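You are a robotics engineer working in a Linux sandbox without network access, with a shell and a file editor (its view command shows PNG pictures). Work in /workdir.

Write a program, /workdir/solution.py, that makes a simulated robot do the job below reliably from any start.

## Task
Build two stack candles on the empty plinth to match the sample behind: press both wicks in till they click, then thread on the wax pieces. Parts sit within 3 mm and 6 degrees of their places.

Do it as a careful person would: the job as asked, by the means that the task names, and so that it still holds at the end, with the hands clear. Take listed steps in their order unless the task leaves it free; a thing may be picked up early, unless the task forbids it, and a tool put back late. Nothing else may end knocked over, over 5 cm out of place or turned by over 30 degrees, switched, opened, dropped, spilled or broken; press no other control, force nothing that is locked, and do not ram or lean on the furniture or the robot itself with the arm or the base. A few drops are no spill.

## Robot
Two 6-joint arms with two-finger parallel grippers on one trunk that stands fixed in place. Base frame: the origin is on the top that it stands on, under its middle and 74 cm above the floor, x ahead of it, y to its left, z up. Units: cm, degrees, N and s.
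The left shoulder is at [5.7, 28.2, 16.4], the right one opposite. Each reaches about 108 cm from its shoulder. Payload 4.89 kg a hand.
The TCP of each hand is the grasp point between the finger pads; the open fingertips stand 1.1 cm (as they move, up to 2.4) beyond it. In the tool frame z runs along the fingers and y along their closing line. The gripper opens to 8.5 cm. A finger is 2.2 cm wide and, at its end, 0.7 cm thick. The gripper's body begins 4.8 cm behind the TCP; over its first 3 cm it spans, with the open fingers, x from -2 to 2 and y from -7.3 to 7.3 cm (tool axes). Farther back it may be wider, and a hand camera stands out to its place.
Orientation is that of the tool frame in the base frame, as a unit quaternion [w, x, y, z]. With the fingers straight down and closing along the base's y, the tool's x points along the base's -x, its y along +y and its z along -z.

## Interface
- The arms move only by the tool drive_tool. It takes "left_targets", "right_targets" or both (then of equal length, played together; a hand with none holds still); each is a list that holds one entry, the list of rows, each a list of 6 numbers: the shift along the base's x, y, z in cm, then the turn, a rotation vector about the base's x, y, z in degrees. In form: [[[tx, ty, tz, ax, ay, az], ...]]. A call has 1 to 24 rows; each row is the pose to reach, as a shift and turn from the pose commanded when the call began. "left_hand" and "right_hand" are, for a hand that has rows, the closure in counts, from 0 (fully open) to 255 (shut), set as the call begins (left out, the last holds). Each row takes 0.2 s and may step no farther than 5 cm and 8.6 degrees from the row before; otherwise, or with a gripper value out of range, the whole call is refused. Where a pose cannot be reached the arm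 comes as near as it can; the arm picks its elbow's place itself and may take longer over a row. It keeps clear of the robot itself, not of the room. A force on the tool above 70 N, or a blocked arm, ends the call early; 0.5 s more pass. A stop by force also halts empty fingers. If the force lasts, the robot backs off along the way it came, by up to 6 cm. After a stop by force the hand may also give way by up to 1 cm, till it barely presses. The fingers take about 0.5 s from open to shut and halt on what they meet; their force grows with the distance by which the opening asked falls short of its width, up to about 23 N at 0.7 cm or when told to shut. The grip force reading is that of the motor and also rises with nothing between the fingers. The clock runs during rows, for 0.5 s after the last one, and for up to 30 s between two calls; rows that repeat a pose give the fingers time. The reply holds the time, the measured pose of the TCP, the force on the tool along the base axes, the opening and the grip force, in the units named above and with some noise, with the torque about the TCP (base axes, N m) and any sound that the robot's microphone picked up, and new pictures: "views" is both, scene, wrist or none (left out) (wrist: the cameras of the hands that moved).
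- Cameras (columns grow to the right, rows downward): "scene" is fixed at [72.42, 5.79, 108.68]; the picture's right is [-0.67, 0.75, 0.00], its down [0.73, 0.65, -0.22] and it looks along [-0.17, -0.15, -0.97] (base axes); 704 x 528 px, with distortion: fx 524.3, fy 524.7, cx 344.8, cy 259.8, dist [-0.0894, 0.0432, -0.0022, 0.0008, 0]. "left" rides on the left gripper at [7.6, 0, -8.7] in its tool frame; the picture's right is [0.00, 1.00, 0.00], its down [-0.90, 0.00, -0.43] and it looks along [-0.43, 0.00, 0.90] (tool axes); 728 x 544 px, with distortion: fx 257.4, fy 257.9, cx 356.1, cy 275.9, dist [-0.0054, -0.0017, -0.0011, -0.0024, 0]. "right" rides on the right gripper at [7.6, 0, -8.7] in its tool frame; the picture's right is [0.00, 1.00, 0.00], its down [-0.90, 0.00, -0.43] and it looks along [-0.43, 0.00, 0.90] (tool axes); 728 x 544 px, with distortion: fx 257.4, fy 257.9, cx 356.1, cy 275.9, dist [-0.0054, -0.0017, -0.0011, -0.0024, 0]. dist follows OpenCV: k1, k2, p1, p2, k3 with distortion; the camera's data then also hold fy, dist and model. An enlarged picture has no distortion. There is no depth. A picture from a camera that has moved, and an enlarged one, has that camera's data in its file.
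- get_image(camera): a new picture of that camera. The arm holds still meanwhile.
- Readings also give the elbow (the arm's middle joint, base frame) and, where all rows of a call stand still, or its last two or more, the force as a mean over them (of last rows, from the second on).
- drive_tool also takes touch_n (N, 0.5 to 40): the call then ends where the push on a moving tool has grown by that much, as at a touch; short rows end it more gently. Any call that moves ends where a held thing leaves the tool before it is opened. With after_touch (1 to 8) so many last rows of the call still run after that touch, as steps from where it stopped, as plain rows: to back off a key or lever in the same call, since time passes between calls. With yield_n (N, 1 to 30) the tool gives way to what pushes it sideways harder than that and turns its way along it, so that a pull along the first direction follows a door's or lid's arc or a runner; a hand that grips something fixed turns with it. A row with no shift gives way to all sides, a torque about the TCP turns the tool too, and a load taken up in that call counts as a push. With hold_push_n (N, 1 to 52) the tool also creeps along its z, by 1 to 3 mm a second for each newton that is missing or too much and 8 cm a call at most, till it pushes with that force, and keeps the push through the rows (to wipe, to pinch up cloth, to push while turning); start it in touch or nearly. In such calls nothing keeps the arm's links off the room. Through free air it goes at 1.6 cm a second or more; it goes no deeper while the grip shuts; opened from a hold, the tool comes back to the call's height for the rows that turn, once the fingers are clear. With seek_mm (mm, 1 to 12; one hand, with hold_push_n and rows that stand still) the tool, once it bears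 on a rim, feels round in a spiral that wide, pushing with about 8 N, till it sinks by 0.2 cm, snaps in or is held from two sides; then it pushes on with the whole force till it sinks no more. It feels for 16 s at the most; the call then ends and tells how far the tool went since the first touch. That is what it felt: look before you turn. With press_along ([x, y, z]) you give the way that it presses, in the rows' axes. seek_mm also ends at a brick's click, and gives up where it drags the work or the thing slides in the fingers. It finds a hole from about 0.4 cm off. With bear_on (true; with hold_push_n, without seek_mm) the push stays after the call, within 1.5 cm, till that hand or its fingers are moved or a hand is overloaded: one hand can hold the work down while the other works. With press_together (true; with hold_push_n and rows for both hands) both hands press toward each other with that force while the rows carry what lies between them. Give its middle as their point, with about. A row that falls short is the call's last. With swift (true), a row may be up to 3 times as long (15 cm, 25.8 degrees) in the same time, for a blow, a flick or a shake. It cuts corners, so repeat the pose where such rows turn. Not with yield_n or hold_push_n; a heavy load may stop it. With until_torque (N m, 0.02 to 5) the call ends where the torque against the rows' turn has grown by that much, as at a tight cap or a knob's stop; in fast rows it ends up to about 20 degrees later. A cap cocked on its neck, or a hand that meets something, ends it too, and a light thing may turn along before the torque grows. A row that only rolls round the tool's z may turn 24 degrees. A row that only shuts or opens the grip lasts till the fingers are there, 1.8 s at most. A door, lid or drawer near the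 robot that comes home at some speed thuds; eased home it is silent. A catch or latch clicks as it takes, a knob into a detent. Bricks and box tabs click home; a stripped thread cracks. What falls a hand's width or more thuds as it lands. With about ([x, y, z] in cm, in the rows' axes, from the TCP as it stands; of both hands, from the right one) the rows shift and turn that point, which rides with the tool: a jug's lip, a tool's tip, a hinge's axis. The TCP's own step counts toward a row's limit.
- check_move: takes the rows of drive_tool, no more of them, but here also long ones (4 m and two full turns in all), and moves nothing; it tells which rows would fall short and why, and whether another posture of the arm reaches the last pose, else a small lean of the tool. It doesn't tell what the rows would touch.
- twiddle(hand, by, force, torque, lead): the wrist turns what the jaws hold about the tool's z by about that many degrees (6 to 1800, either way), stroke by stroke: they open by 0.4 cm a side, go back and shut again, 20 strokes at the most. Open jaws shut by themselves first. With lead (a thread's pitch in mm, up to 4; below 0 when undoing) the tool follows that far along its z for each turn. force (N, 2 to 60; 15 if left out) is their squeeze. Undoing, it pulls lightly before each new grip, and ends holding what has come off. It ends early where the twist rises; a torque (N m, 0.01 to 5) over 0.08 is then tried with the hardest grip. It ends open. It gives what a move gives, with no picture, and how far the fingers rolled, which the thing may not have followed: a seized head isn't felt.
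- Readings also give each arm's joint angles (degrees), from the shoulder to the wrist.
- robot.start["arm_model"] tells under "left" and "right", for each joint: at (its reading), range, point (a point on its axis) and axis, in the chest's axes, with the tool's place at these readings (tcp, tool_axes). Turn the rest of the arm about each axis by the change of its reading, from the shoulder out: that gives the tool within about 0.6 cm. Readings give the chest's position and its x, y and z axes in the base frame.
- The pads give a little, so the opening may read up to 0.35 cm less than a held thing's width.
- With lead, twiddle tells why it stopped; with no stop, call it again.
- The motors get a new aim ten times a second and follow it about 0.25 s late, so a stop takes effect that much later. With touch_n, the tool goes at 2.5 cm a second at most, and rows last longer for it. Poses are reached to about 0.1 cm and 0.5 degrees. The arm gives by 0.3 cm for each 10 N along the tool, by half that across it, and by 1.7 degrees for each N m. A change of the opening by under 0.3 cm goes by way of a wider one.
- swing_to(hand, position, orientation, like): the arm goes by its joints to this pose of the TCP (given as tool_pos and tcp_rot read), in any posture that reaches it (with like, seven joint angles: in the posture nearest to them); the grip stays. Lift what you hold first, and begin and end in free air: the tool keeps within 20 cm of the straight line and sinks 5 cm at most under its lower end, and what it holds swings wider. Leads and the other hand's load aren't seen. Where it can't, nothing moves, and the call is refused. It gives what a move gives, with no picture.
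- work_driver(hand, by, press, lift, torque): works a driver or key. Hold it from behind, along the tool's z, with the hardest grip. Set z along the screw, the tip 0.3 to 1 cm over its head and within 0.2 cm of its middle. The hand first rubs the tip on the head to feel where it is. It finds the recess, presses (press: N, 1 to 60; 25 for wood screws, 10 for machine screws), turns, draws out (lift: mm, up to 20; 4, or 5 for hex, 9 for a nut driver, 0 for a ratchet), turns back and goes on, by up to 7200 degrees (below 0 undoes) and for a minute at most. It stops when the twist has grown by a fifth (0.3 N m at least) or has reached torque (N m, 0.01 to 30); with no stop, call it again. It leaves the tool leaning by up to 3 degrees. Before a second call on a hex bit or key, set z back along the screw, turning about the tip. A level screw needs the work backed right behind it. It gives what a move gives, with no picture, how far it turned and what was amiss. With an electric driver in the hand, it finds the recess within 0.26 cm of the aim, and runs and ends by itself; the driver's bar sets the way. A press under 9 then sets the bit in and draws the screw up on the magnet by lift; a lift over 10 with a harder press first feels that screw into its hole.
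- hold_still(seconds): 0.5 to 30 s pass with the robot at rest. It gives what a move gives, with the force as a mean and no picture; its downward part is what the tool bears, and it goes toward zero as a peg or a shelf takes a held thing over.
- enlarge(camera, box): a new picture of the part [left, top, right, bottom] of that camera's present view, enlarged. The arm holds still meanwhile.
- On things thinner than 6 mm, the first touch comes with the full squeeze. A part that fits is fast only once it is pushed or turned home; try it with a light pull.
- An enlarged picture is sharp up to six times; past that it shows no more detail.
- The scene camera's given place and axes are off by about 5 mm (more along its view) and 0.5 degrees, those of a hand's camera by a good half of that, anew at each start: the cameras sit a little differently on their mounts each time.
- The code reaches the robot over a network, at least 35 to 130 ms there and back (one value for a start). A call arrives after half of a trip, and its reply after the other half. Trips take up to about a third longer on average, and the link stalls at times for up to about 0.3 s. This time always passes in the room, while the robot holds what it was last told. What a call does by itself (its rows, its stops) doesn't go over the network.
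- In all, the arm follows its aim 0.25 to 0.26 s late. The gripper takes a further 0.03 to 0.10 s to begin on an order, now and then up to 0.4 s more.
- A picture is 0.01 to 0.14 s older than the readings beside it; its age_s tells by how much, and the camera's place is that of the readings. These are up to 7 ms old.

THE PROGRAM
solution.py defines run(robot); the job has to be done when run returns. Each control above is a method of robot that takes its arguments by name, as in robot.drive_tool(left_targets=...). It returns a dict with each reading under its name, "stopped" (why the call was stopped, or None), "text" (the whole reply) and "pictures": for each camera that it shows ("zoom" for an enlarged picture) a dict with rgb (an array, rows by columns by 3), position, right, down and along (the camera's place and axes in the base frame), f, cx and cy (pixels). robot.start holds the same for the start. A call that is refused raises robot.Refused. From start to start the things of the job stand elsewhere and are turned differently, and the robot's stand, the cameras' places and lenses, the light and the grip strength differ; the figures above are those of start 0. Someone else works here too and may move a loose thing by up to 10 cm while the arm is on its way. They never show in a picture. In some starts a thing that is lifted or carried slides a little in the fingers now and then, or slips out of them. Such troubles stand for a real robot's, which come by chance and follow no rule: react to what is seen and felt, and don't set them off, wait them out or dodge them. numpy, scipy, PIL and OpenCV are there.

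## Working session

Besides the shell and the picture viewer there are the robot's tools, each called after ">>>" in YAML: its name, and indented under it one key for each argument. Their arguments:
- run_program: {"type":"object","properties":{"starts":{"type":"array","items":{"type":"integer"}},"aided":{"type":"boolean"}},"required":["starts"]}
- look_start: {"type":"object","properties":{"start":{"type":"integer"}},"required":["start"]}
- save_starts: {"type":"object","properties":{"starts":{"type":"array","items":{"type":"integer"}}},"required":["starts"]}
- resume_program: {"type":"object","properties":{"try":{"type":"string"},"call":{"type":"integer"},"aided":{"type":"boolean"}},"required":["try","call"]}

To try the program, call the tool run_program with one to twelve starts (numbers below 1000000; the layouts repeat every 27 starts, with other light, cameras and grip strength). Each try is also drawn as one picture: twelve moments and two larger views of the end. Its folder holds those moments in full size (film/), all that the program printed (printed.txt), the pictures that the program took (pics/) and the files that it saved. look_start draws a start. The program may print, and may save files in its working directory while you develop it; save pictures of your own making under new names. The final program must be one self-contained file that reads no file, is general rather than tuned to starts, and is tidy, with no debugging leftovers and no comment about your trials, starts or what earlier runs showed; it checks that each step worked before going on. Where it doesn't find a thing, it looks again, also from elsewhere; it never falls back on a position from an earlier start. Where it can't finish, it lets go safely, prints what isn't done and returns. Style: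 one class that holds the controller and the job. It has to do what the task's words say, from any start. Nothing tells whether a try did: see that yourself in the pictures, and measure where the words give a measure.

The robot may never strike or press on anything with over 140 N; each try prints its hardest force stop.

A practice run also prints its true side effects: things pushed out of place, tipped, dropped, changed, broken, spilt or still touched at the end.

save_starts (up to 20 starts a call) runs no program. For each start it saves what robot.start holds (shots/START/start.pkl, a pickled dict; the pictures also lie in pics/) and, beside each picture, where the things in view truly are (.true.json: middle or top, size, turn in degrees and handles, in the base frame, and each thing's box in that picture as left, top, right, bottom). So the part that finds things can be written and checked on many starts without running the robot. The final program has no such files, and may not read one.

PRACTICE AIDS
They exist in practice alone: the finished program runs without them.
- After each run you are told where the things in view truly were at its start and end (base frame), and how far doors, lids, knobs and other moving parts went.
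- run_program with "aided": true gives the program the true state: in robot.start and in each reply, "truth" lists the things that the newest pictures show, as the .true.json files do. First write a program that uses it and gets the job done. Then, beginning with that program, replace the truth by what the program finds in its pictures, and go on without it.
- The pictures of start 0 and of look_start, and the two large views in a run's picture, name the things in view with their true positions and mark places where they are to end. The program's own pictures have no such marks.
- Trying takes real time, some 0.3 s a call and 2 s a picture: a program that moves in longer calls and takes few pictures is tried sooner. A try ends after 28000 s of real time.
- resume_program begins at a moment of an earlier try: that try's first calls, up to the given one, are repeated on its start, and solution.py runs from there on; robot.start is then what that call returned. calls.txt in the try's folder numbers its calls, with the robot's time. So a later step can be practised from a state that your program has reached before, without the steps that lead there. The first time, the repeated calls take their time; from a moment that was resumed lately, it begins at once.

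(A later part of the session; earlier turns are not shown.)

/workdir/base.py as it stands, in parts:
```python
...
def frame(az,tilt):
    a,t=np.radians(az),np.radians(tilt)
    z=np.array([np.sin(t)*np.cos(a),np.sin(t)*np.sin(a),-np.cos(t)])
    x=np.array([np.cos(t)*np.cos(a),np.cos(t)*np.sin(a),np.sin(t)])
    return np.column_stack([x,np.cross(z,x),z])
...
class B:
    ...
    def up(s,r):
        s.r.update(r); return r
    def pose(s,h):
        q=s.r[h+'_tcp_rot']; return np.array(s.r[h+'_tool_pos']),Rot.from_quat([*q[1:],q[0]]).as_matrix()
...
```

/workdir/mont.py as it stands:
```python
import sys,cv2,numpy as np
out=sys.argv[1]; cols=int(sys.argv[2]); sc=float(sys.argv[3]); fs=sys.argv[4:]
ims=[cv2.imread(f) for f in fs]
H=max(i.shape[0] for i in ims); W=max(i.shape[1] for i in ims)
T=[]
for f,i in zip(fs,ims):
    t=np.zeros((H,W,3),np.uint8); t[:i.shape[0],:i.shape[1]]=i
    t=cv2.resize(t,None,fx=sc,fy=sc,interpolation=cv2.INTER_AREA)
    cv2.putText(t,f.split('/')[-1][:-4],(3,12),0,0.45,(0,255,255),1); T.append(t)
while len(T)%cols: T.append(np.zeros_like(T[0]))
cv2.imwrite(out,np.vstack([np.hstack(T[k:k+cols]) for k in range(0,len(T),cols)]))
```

```bash
cd /workdir && python3 -c "
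import pickle,numpy as np
from scipy.spatial.transform import Rotation as Rot
from base import frame
L=pickle.load(open('runs/011_start0/L.pkl','rb'))
for t,p,m,q,j,tm in L:
    R=Rot.from_quat([*q[1:],q[0]]).as_matrix()
    print(t,p.round(2),(m-p).round(2),Rot.from_matrix(R@frame(180,50).T).as_rotvec(degrees=True).round(1),j,tm)
"
```

```text
d.5 [49.99 -7.98 44.47] [-0.03 -0.1  -0.05] [0.  0.1 0.1] [17.6, 45.9, 0.0, 10.9, 8.0, 76.6, 11.4] 3.1
d.5 [49.99 -7.98 43.97] [-0.01  0.05 -0.01] [0.  0.1 0.1] [17.8, 44.7, 0.0, 13.8, 9.8, 76.6, 11.5] 3.9
d.5 [49.99 -7.98 43.47] [ 0.01 -0.08 -0.02] [0.  0.1 0.1] [17.7, 43.2, 0.0, 17.6, 12.1, 76.6, 11.4] 4.7
d.5 [49.99 -7.98 42.97] [ 0.   -0.06  0.09] [0.1 0.1 0.2] [17.7, 42.4, 0.0, 19.8, 13.5, 76.6, 11.4] 5.5
d.5 [49.99 -7.98 42.47] [ 0.08 -0.01  0.02] [0.  0.1 0.1] [17.7, 41.7, 0.0, 21.9, 14.9, 76.6, 11.4] 6.3
d.5 [49.99 -7.98 41.97] [ 0.06 -0.02 -0.03] [0.  0.1 0.1] [17.7, 40.9, 0.0, 24.2, 16.4, 76.6, 11.4] 7.1
d.5 [49.99 -7.98 41.47] [ 0.05 -0.01 -0.01] [0.  0.1 0.1] [17.7, 40.3, 0.0, 26.1, 17.6, 76.6, 11.4] 7.9
d.5 [49.99 -7.98 40.97] [ 0.06  0.   -0.01] [0.  0.1 0.1] [17.7, 39.7, 0.0, 27.9, 18.9, 76.6, 11.4] 8.7
d.5 [49.99 -7.98 40.47] [ 0.03 -0.04  0.03] [0.  0.1 0.1] [17.7, 39.1, 0.0, 29.7, 20.1, 76.6, 11.4] 9.4
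d.5 [49.99 -7.98 39.97] [ 0.03 -0.03  0.05] [0.  0.1 0.1] [17.7, 38.7, 0.0, 31.2, 21.2, 76.6, 11.4] 10.2
d.5 [49.99 -7.98 39.47] [ 0.03 -0.03  0.  ] [0.  0.1 0.1] [17.7, 38.2, 0.0, 32.9, 22.4, 76.6, 11.4] 11.0
d.5 [49.99 -7.98 38.97] [ 0.02 -0.03  0.03] [0.  0.1 0.1] [17.7, 37.8, 0.0, 34.2, 23.3, 76.6, 11.4] 11.8
d.5 [49.99 -7.98 38.47] [ 0.03 -0.01  0.02] [0.  0.1 0.1] [17.7, 37.5, 0.0, 35.6, 24.4, 76.6, 11.4] 12.6
d.5 [49.99 -7.98 37.97] [ 0.01 -0.05  0.13] [0.  0.1 0.1] [17.7, 37.2, 0.0, 36.7, 25.2, 76.6, 11.4] 13.4
d.5 [49.99 -7.98 37.47] [ 0.03 -0.02  0.08] [0.1 0.1 0.2] [17.7, 36.9, 0.0, 38.0, 26.2, 76.6, 11.4] 14.2
d.5 [49.99 -7.98 36.97] [ 0.02 -0.04  0.06] [0.  0.2 0.1] [17.7, 36.6, 0.0, 39.3, 27.1, 76.6, 11.4] 15.0
d.5 [49.99 -7.98 36.47] [ 0.05 -0.03  0.08] [0.  0.2 0.1] [17.7, 36.4, 0.0, 40.4, 28.1, 76.6, 11.4] 15.8
d.5 [49.99 -7.98 35.97] [ 0.05 -0.02  0.08] [0.  0.2 0.1] [17.7, 36.2, 0.0, 41.5, 28.9, 76.6, 11.4] 16.6
d.5 [49.99 -7.98 35.47] [-0.01 -0.09  0.02] [0.  0.2 0.1] [17.7, 35.8, 0.0, 42.9, 30.0, 76.6, 11.4] 17.4
d.5 [49.99 -7.98 34.97] [-0.02 -0.08  0.06] [0.  0.2 0.1] [17.7, 35.6, 0.0, 43.9, 30.8, 76.6, 11.4] 18.1
d.5 [49.99 -7.98 34.47] [ 0.08 -0.03  0.  ] [0.  0.1 0.1] [17.7, 35.6, 0.0, 44.7, 31.7, 76.6, 11.4] 18.9
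d.5 [49.99 -7.98 33.97] [ 0.06 -0.02  0.06] [0.  0.1 0.1] [17.7, 35.5, 0.0, 45.6, 32.4, 76.6, 11.4] 19.7
d.5 [49.99 -7.98 33.47] [ 0.06 -0.03  0.03] [0.  0.1 0.1] [17.7, 35.3, 0.0, 46.6, 33.3, 76.6, 11.4] 20.5
d.5 [49.99 -7.98 32.97] [ 0.05 -0.03  0.02] [0.  0.1 0.1] [17.7, 35.2, 0.0, 47.6, 34.1, 76.6, 11.4] 21.3
up [49.99 -7.98 44.97] [-0.04 -0.09  0.13] [ 0.2 -0.5  0.2] [17.7, 48.6, 0.0, 4.0, 4.6, 76.6, 11.5] 22.6
d1 [49.99 -7.98 43.97] [-0.02 -0.05  0.  ] [0.  0.3 0.1] [17.7, 44.7, 0.0, 13.9, 9.7, 76.6, 11.4] 23.4
d1 [49.99 -7.98 42.97] [-0.04 -0.04  0.04] [0.1 0.1 0.2] [17.7, 42.3, 0.0, 20.0, 13.6, 76.6, 11.4] 24.2
d1 [49.99 -7.98 41.97] [0.   0.01 0.01] [0.  0.1 0.1] [17.7, 40.9, 0.0, 24.3, 16.4, 76.6, 11.4] 25.1
d1 [49.99 -7.98 40.97] [0.   0.   0.06] [0.  0.1 0.1] [17.7, 39.7, 0.0, 27.9, 18.8, 76.6, 11.4] 25.9
d1 [49.99 -7.98 39.97] [-0.06 -0.05 -0.03] [0.  0.1 0.1] [17.7, 38.4, 0.0, 31.7, 21.4, 76.6, 11.4] 26.7
d1 [49.99 -7.98 38.97] [-0.05 -0.01  0.09] [0.  0.1 0.1] [17.7, 37.7, 0.0, 34.3, 23.3, 76.6, 11.4] 27.5
d1 [49.99 -7.98 37.97] [-0.06 -0.05  0.02] [0.  0.1 0.1] [17.7, 37.0, 0.0, 37.2, 25.4, 76.6, 11.4] 28.3
d1 [49.99 -7.98 36.97] [ 0.   -0.02  0.07] [0.  0.1 0.1] [17.7, 36.6, 0.0, 39.3, 27.2, 76.6, 11.4] 29.1
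d1 [49.99 -7.98 35.97] [ 0.   -0.02  0.06] [0.  0.1 0.1] [17.7, 36.2, 0.0, 41.5, 28.9, 76.6, 11.4] 29.8
d1 [49.99 -7.98 34.97] [0.03 0.   0.07] [0.  0.1 0.1] [17.7, 35.8, 0.0, 43.7, 30.7, 76.6, 11.4] 30.6
d1 [49.99 -7.98 33.97] [ 0.01 -0.02  0.07] [0.  0.1 0.1] [17.7, 35.5, 0.0, 45.7, 32.4, 76.6, 11.4] 31.4
d1 [49.99 -7.98 32.97] [0.02 0.   0.09] [0.  0.1 0.1] [17.7, 35.2, 0.0, 47.5, 34.0, 76.6, 11.4] 32.2
up [49.99 -7.98 44.97] [ 0.03 -0.03  0.14] [ 0.2 -0.6  0.1] [17.7, 50.0, 0.0, 1.3, 3.2, 76.6, 11.6] 33.5
d2 [49.99 -7.98 42.97] [0.01 0.   0.03] [0.1 0.1 0.2] [17.7, 42.4, 0.0, 19.8, 13.5, 76.6, 11.4] 34.9
d2 [49.99 -7.98 40.97] [-0.03  0.    0.03] [0.  0.1 0.1] [17.7, 39.6, 0.0, 28.1, 18.9, 76.6, 11.4] 36.3
d2 [49.99 -7.98 38.97] [-0.02 -0.03  0.07] [0.  0.1 0.1] [17.7, 37.8, 0.0, 34.3, 23.3, 76.6, 11.4] 37.7
d2 [49.99 -7.98 36.97] [0.03 0.04 0.01] [0.  0.1 0.1] [17.7, 36.7, 0.0, 39.3, 27.2, 76.6, 11.4] 39.1
d2 [49.99 -7.98 34.97] [0.03 0.   0.09] [0.  0.1 0.1] [17.7, 35.8, 0.0, 43.6, 30.7, 76.6, 11.4] 40.5
d2 [49.99 -7.98 32.97] [-0.03 -0.02  0.06] [0.  0.1 0.1] [17.7, 35.0, 0.0, 47.8, 34.1, 76.6, 11.4] 41.9
y [49.99 -7.97 32.97] [-0.02 -0.03  0.07] [0.  0.1 0.1] [17.7, 35.0, 0.0, 47.8, 34.2, 76.6, 11.4] 42.6
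y [49.99 -7.95 32.97] [-0.02 -0.05  0.07] [0.  0.1 0.1] [17.7, 35.0, 0.0, 47.8, 34.1, 76.6, 11.4] 43.4
y [49.99 -7.94 32.97] [-0.02 -0.06  0.07] [0.  0.1 0.1] [17.7, 35.0, 0.0, 47.8, 34.1, 76.6, 11.4] 44.2
y [49.99 -7.92 32.97] [ 0.04 -0.05  0.05] [0.  0.1 0.1] [17.7, 35.2, 0.0, 47.5, 34.0, 76.6, 11.4] 45.0
y [49.99 -7.91 32.97] [ 0.03 -0.06  0.06] [0.  0.1 0.1] [17.7, 35.2, 0.0, 47.5, 34.0, 76.6, 11.4] 45.8
y [49.99 -7.89 32.97] [ 0.04 -0.08  0.05] [0.  0.1 0.1] [17.7, 35.2, 0.0, 47.5, 34.0, 76.6, 11.4] 46.6
y [49.99 -7.88 32.97] [ 0.04 -0.09  0.05] [0.  0.1 0.1] [17.7, 35.2, 0.0, 47.5, 34.0, 76.6, 11.4] 47.4
y [49.99 -7.86 32.97] [ 0.04 -0.11  0.05] [0.  0.1 0.1] [17.7, 35.2, 0.0, 47.5, 34.0, 76.6, 11.4] 48.2
y [49.99 -7.85 32.97] [ 0.04 -0.12  0.05] [0.  0.1 0.1] [17.7, 35.2, 0.0, 47.5, 34.0, 76.6, 11.4] 49.0
y [49.99 -7.83 32.97] [ 0.03 -0.14  0.05] [0.  0.1 0.1] [17.7, 35.2, 0.0, 47.5, 34.0, 76.6, 11.4] 49.8
y [49.99 -7.82 32.97] [-0.04 -0.07  0.06] [0.  0.1 0.1] [17.8, 35.2, 0.0, 47.6, 34.1, 76.5, 11.5] 50.5
y [49.99 -7.8  32.97] [-0.03 -0.1   0.06] [0.  0.1 0.1] [17.8, 35.2, 0.0, 47.6, 34.1, 76.5, 11.5] 51.3
y [49.99 -7.79 32.97] [-0.03 -0.11  0.06] [0.  0.1 0.1] [17.8, 35.2, 0.0, 47.6, 34.1, 76.5, 11.5] 52.1
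y [49.99 -7.77 32.97] [-0.03 -0.13  0.06] [0.  0.1 0.1] [17.8, 35.2, 0.0, 47.6, 34.1, 76.5, 11.5] 52.9
y [49.99 -7.76 32.97] [ 0.06 -0.07  0.07] [0.  0.1 0.1] [17.8, 35.3, 0.0, 47.3, 34.0, 76.5, 11.5] 53.7
y [49.99 -7.74 32.97] [ 0.05 -0.09  0.08] [0.  0.1 0.1] [17.8, 35.3, 0.0, 47.3, 34.0, 76.5, 11.5] 54.5
y [49.99 -7.73 32.97] [ 0.05 -0.1   0.08] [0.  0.1 0.1] [17.8, 35.3, 0.0, 47.3, 34.0, 76.5, 11.5] 55.3
y [49.99 -7.71 32.97] [ 0.05 -0.12  0.08] [0.  0.1 0.1] [17.8, 35.3, 0.0, 47.3, 34.0, 76.5, 11.5] 56.1
y [49.99 -7.7  32.97] [ 0.05 -0.13  0.08] [0.  0.1 0.1] [17.8, 35.3, 0.0, 47.3, 34.0, 76.5, 11.5] 56.9
y [49.99 -7.68 32.97] [ 0.05 -0.15  0.08] [0.  0.1 0.1] [17.8, 35.3, 0.0, 47.3, 34.0, 76.5, 11.5] 57.6
-y [49.99 -7.7  32.97] [ 0.05 -0.13  0.08] [0.  0.1 0.1] [17.8, 35.3, 0.0, 47.3, 34.0, 76.5, 11.5] 58.4
-y [49.99 -7.71 32.97] [ 0.05 -0.12  0.08] [0.  0.1 0.1] [17.8, 35.3, 0.0, 47.3, 34.0, 76.5, 11.5] 59.2
-y [49.99 -7.73 32.97] [ 0.05 -0.1   0.08] [0.  0.1 0.1] [17.8, 35.3, 0.0, 47.3, 34.0, 76.5, 11.5] 60.0
-y [49.99 -7.74 32.97] [ 0.05 -0.09  0.08] [0.  0.1 0.1] [17.8, 35.3, 0.0, 47.3, 34.0, 76.5, 11.5] 60.8
-y [49.99 -7.76 32.97] [-0.01 -0.11  0.05] [0.  0.1 0.1] [17.8, 35.2, 0.0, 47.6, 34.1, 76.5, 11.5] 61.6
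-y [49.99 -7.77 32.97] [ 0.   -0.08  0.04] [0.  0.1 0.1] [17.8, 35.2, 0.0, 47.5, 34.1, 76.5, 11.5] 62.4
-y [49.99 -7.79 32.97] [ 0.   -0.06  0.04] [0.  0.1 0.1] [17.8, 35.2, 0.0, 47.5, 34.1, 76.5, 11.5] 63.2
-y [49.99 -7.8  32.97] [ 0.   -0.05  0.04] [0.  0.1 0.1] [17.8, 35.2, 0.0, 47.5, 34.1, 76.5, 11.5] 64.0
-y [49.99 -7.82 32.97] [ 0.   -0.03  0.04] [0.  0.1 0.1] [17.8, 35.2, 0.0, 47.5, 34.1, 76.5, 11.5] 64.8
-y [49.99 -7.83 32.97] [ 0.   -0.02  0.04] [0.  0.1 0.1] [17.8, 35.2, 0.0, 47.5, 34.1, 76.5, 11.5] 65.6
-y [49.99 -7.85 32.97] [ 0.   -0.    0.04] [0.  0.1 0.1] [17.8, 35.2, 0.0, 47.5, 34.1, 76.5, 11.5] 66.4
-y [49.99 -7.86 32.97] [0.   0.01 0.04] [0.  0.1 0.1] [17.8, 35.2, 0.0, 47.5, 34.1, 76.5, 11.5] 67.1
-y [49.99 -7.88 32.97] [0.   0.03 0.04] [0.  0.1 0.1] [17.8, 35.2, 0.0, 47.5, 34.1, 76.5, 11.5] 67.9
-y [49.99 -7.89 32.97] [ 0.06 -0.04  0.04] [0.  0.1 0.1] [17.7, 35.3, 0.0, 47.5, 34.0, 76.6, 11.5] 68.7
-y [49.99 -7.91 32.97] [ 0.05 -0.01  0.04] [0.  0.1 0.1] [17.7, 35.3, 0.0, 47.5, 34.1, 76.6, 11.5] 69.5
-y [49.99 -7.92 32.97] [0.06 0.   0.04] [0.  0.1 0.1] [17.7, 35.3, 0.0, 47.5, 34.1, 76.6, 11.5] 70.3
-y [49.99 -7.94 32.97] [0.06 0.02 0.04] [0.  0.1 0.1] [17.7, 35.3, 0.0, 47.5, 34.0, 76.6, 11.5] 71.1
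-y [49.99 -7.95 32.97] [0.05 0.03 0.04] [0.  0.1 0.1] [17.7, 35.3, 0.0, 47.5, 34.0, 76.6, 11.5] 71.9
-y [49.99 -7.97 32.97] [0.06 0.05 0.04] [0.  0.1 0.1] [17.7, 35.3, 0.0, 47.5, 34.1, 76.6, 11.5] 72.7
-y [49.99 -7.98 32.97] [-0.03 -0.04  0.04] [0.  0.1 0.1] [17.7, 35.1, 0.0, 47.8, 34.2, 76.6, 11.4] 73.5
x [50.   -7.98 32.97] [-0.05 -0.03  0.04] [0.  0.1 0.1] [17.7, 35.1, 0.0, 47.8, 34.2, 76.6, 11.4] 74.3
x [50.02 -7.98 32.97] [-0.06 -0.03  0.04] [0.  0.1 0.1] [17.7, 35.1, 0.0, 47.8, 34.2, 76.6, 11.4] 75.1
x [50.04 -7.98 32.97] [-0.08 -0.03  0.04] [0.  0.1 0.1] [17.7, 35.1, 0.0, 47.8, 34.2, 76.6, 11.4] 75.8
x [50.05 -7.98 32.97] [ 0.08 -0.02  0.02] [0.  0.1 0.1] [17.7, 35.3, 0.0, 47.4, 34.0, 76.6, 11.4] 76.6
x [50.07 -7.98 32.97] [ 0.05 -0.02  0.03] [0.  0.1 0.1] [17.7, 35.3, 0.0, 47.4, 34.0, 76.6, 11.4] 77.4
x [50.08 -7.98 32.97] [ 0.04 -0.02  0.03] [0.  0.1 0.1] [17.7, 35.3, 0.0, 47.4, 34.0, 76.6, 11.4] 78.2
x [50.1  -7.98 32.97] [ 0.02 -0.02  0.03] [0.  0.1 0.1] [17.7, 35.3, 0.0, 47.4, 34.0, 76.6, 11.4] 79.2
x [50.11 -7.98 32.97] [ 0.01 -0.02  0.03] [0.  0.1 0.1] [17.7, 35.3, 0.0, 47.4, 34.0, 76.6, 11.4] 80.0
x [50.13 -7.98 32.97] [-0.01 -0.02  0.03] [0.  0.1 0.1] [17.7, 35.3, 0.0, 47.4, 34.0, 76.6, 11.4] 80.8
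x [50.14 -7.98 32.97] [-0.02 -0.02  0.03] [0.  0.1 0.1] [17.7, 35.3, 0.0, 47.4, 34.0, 76.6, 11.4] 81.6
x [50.16 -7.98 32.97] [-0.04 -0.02  0.03] [0.  0.1 0.1] [17.7, 35.3, 0.0, 47.4, 34.0, 76.6, 11.4] 82.3
x [50.17 -7.98 32.97] [-0.05 -0.02  0.03] [0.  0.1 0.1] [17.7, 35.3, 0.0, 47.4, 34.0, 76.6, 11.4] 83.1
x [50.19 -7.98 32.97] [-0.07 -0.02  0.03] [0.  0.1 0.1] [17.7, 35.3, 0.0, 47.4, 34.0, 76.6, 11.4] 83.9
x [50.2  -7.98 32.97] [-0.08 -0.02  0.03] [0.  0.1 0.1] [17.7, 35.3, 0.0, 47.4, 34.0, 76.6, 11.4] 84.7
x [50.22 -7.98 32.97] [-0.1  -0.02  0.03] [0.  0.1 0.1] [17.7, 35.3, 0.0, 47.4, 34.0, 76.6, 11.4] 85.5
x [50.23 -7.98 32.97] [-0.11 -0.02  0.03] [0.  0.1 0.1] [17.7, 35.3, 0.0, 47.4, 34.0, 76.6, 11.4] 86.3
x [50.25 -7.98 32.97] [-0.13 -0.02  0.03] [0.  0.1 0.1] [17.7, 35.3, 0.0, 47.4, 34.0, 76.6, 11.4] 87.1
x [50.26 -7.98 32.97] [-0.14 -0.02  0.03] [0.  0.1 0.1] [17.7, 35.3, 0.0, 47.4, 34.0, 76.6, 11.4] 87.9
x [50.28 -7.98 32.97] [ 0.   -0.03  0.02] [0.  0.1 0.1] [17.6, 35.5, 0.0, 47.0, 33.9, 76.7, 11.4] 88.7
x [50.29 -7.98 32.97] [-0.02 -0.03  0.03] [0.  0.1 0.1] [17.6, 35.5, 0.0, 47.0, 33.9, 76.7, 11.4] 89.5
still [50.29 -7.98 32.97] [-0.02 -0.03  0.02] [0.  0.1 0.1] [17.6, 35.5, 0.0, 47.0, 33.9, 76.7, 11.4] 90.7
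still [50.29 -7.98 32.97] [-0.02 -0.03  0.02] [0.  0.1 0.1] [17.6, 35.5, 0.0, 47.0, 33.9, 76.7, 11.4] 91.8
still [50.29 -7.98 32.97] [-0.02 -0.03  0.02] [0.  0.1 0.1] [17.6, 35.5, 0.0, 47.0, 33.9, 76.7, 11.4] 93.0
still [50.29 -7.98 32.97] [-0.02 -0.03  0.02] [0.  0.1 0.1] [17.6, 35.5, 0.0, 47.0, 33.9, 76.7, 11.4] 94.2
still [50.29 -7.98 32.97] [-0.02 -0.03  0.02] [0.  0.1 0.1] [17.6, 35.5, 0.0, 47.0, 33.9, 76.7, 11.4] 95.4
up [50.29 -7.98 44.97] [-0.15 -0.09 -0.02] [ 0.2 -0.2  0.1] [17.6, 49.9, 0.0, 1.9, 3.3, 76.6, 11.4] 97.0
touch [50.29 -7.98 42.97] [-0.07 -0.03 -0.03] [0.2 0.1 0.1] [17.6, 42.8, 0.0, 19.1, 13.3, 76.5, 11.3] 98.4
touch [50.29 -7.98 40.97] [-0.08 -0.07  0.03] [ 0.2 -0.1  0.1] [17.6, 39.8, 0.0, 27.6, 18.9, 76.5, 11.3] 99.8
touch [50.29 -7.98 38.97] [-0.12 -0.05  0.08] [ 0.2 -0.1  0.1] [17.6, 38.0, 0.0, 33.9, 23.3, 76.5, 11.3] 101.2
touch [50.29 -7.98 36.97] [-0.06 -0.01  0.04] [ 0.2 -0.1  0.1] [17.6, 36.8, 0.0, 38.9, 27.2, 76.5, 11.4] 102.6
touch [50.29 -7.98 34.97] [-0.04 -0.01  0.08] [ 0.2 -0.1  0.1] [17.6, 36.0, 0.0, 43.3, 30.7, 76.5, 11.4] 104.0
touch [50.29 -7.98 32.97] [-0.05 -0.01  0.05] [ 0.2 -0.1  0.1] [17.6, 35.3, 0.0, 47.3, 34.1, 76.5, 11.4] 105.4
```

```bash
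cd /workdir
ls runs/010_start19/pics; python3 mont.py pics/a.png 2 1.1 $(ls runs/010_start19/pics/*_zoom.png | head -4)
```

```text
000_left.json
000_left.png
000_right.json
000_right.png
000_scene.json
000_scene.png
006_left.json
006_left.png
007_zoom.json
007_zoom.png
009_left.json
009_left.png
010_zoom.json
010_zoom.png
012_left.json
012_left.png
013_zoom.json
013_zoom.png
015_left.json
015_left.png
016_zoom.json
016_zoom.png
019_left.json
019_left.png
020_zoom.json
020_zoom.png
024_left.json
024_left.png
```

View /workdir/pics/a.png

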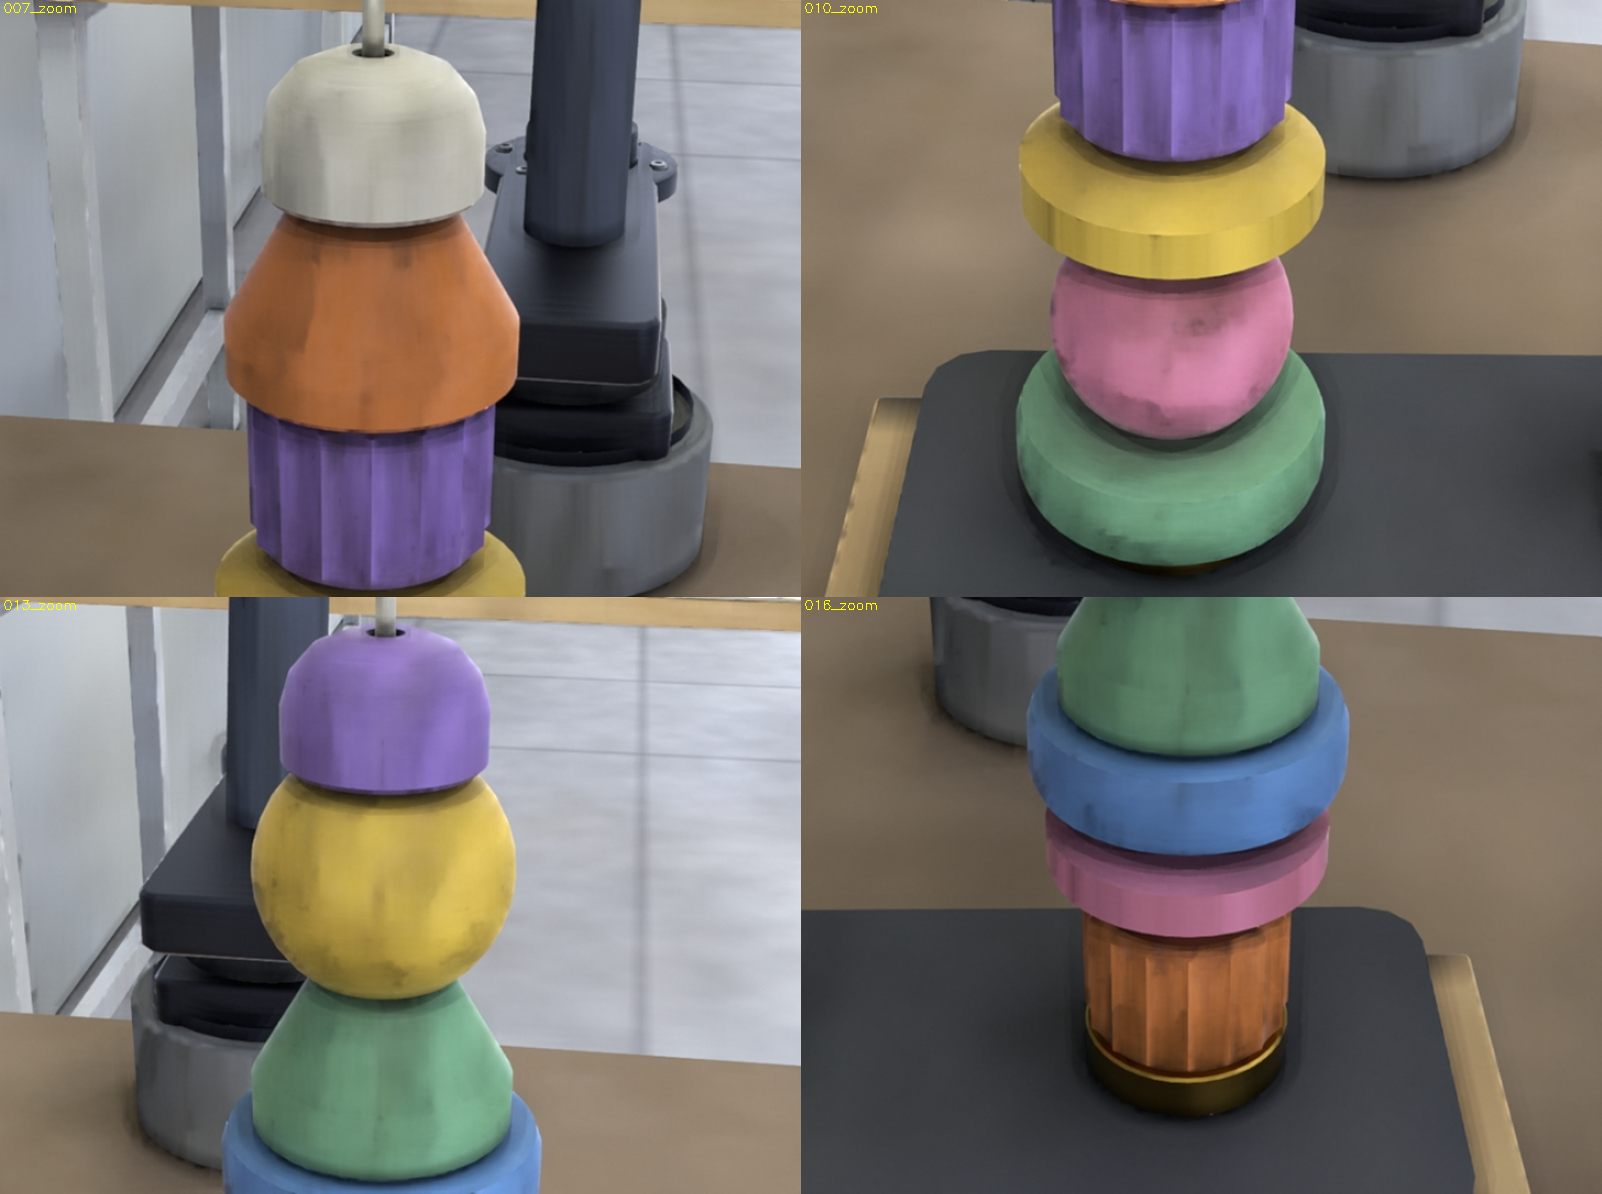

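```bash
cd /workdir && cat > t1.py <<'EOF'
def run(robot):
    b=B(robot); out=[]
    def keep(r):
        for h in ('left','right'):
            if h in r['pictures']: out.append((h,r['pictures'][h]))
        for t in r.get('truth',[]): T[t['name']+str(t['centre'])]=t
    T={}; keep(robot.start)
    def both(goal,views='none'):
        a={}; n=0; D={}
        for h,(p,R) in goal.items():
            p0,R0=b.pose(h); D[h]=np.r_[p-p0,Rot.from_matrix(R@R0.T).as_rotvec(degrees=True)]
            n=max(n,int(np.ceil(np.linalg.norm(D[h][:3])/4)),int(np.ceil(np.linalg.norm(D[h][3:])/7)))
        for h in goal: a[h+'_targets']=[[list(map(float,D[h]*min(1,k/n))) for k in range(1,n+2)]]
        r=b.up(robot.drive_tool(views=views,**a))
        if r['stopped']: print(r['stopped'])
        if views!='none': keep(r)
    both({h:(np.r_[b.pose(h)[0][:2],40],b.pose(h)[1]) for h in ('left','right')})
    for turn,tilt,W in ((0,22,(58,28.6,62)),(45,45,(62,28.6,55))):
        g={}
        for h,s in (('left',1),('right',-1)):
            R=frame(180+s*turn,tilt); g[h]=(np.array(W)*[1,s,1]+24.2*R[:,2],R)
        both(g,'wrist')
    pickle.dump((out,list(T.values())),open('survey.pkl','wb'))
EOF
cat base.py t1.py > solution.py; grep -l sample shots/*/pics/*.true.json | cut -d/ -f2 | sort -nu | tr '\n' ' '; python3 -c "
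import pickle
for s in range(27):
    d=pickle.load(open(f'shots/{s}/start.pkl','rb')); print(d['left_tool_pos'],d['right_tool_pos'])
" | awk 'NR<=27' | head -30
```

```text
7 11 14 15 19 20 25 [62.43, 27.35, 26.14] [59.62, -26.55, 33.02]
[52.97, 31.73, 27.66] [54.33, -13.94, 32.1]
[53.73, 29.4, 32.1] [58.37, -26.87, 28.9]
[59.7, 21.05, 25.38] [56.46, -19.98, 35.04]
[47.64, 40.18, 24.09] [55.62, -7.23, 25.07]
[52.94, 18.55, 31.77] [52.13, -20.74, 34.68]
[54.67, 24.45, 25.81] [66.29, -31.6, 24.45]
[57.76, 52.05, 24.57] [38.82, 1.08, 34.95]
[50.94, 23.52, 30.5] [59.29, -17.6, 32.12]
[55.51, 8.07, 33.42] [54.6, -37.36, 29.83]
[51.97, 21.12, 30.72] [53.19, -17.84, 28.25]
[60.09, 31.35, 30.78] [54.76, -12.27, 27.29]
[56.24, 48.02, 28.56] [54.78, -12.15, 31.03]
[51.22, 22.89, 33.34] [54.19, -14.56, 32.74]
[39.74, 51.23, 30.85] [65.33, -28.17, 27.2]
[54.56, 13.13, 29.82] [59.85, -40.09, 28.32]
[53.02, 46.46, 28.19] [47.47, 0.91, 29.34]
[58.16, 35.85, 26.77] [59.53, -27.67, 27.19]
[65.74, 46.53, 30.23] [54.1, -14.92, 32.75]
[66.35, 38.17, 30.02] [60.08, -13.82, 31.22]
[52.3, 20.3, 26.21] [53.56, -16.66, 34.58]
[58.01, 15.46, 25.94] [66.65, -40.73, 25.0]
[49.79, 51.54, 33.17] [47.43, 1.58, 29.84]
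[52.88, 18.8, 34.47] [64.87, -28.03, 27.22]
[55.41, 8.65, 34.89] [49.19, -26.98, 34.45]
[28.14, 26.79, 27.67] [65.35, -28.2, 27.21]
[55.55, 24.09, 32.6] [52.39, -30.69, 26.26]
```

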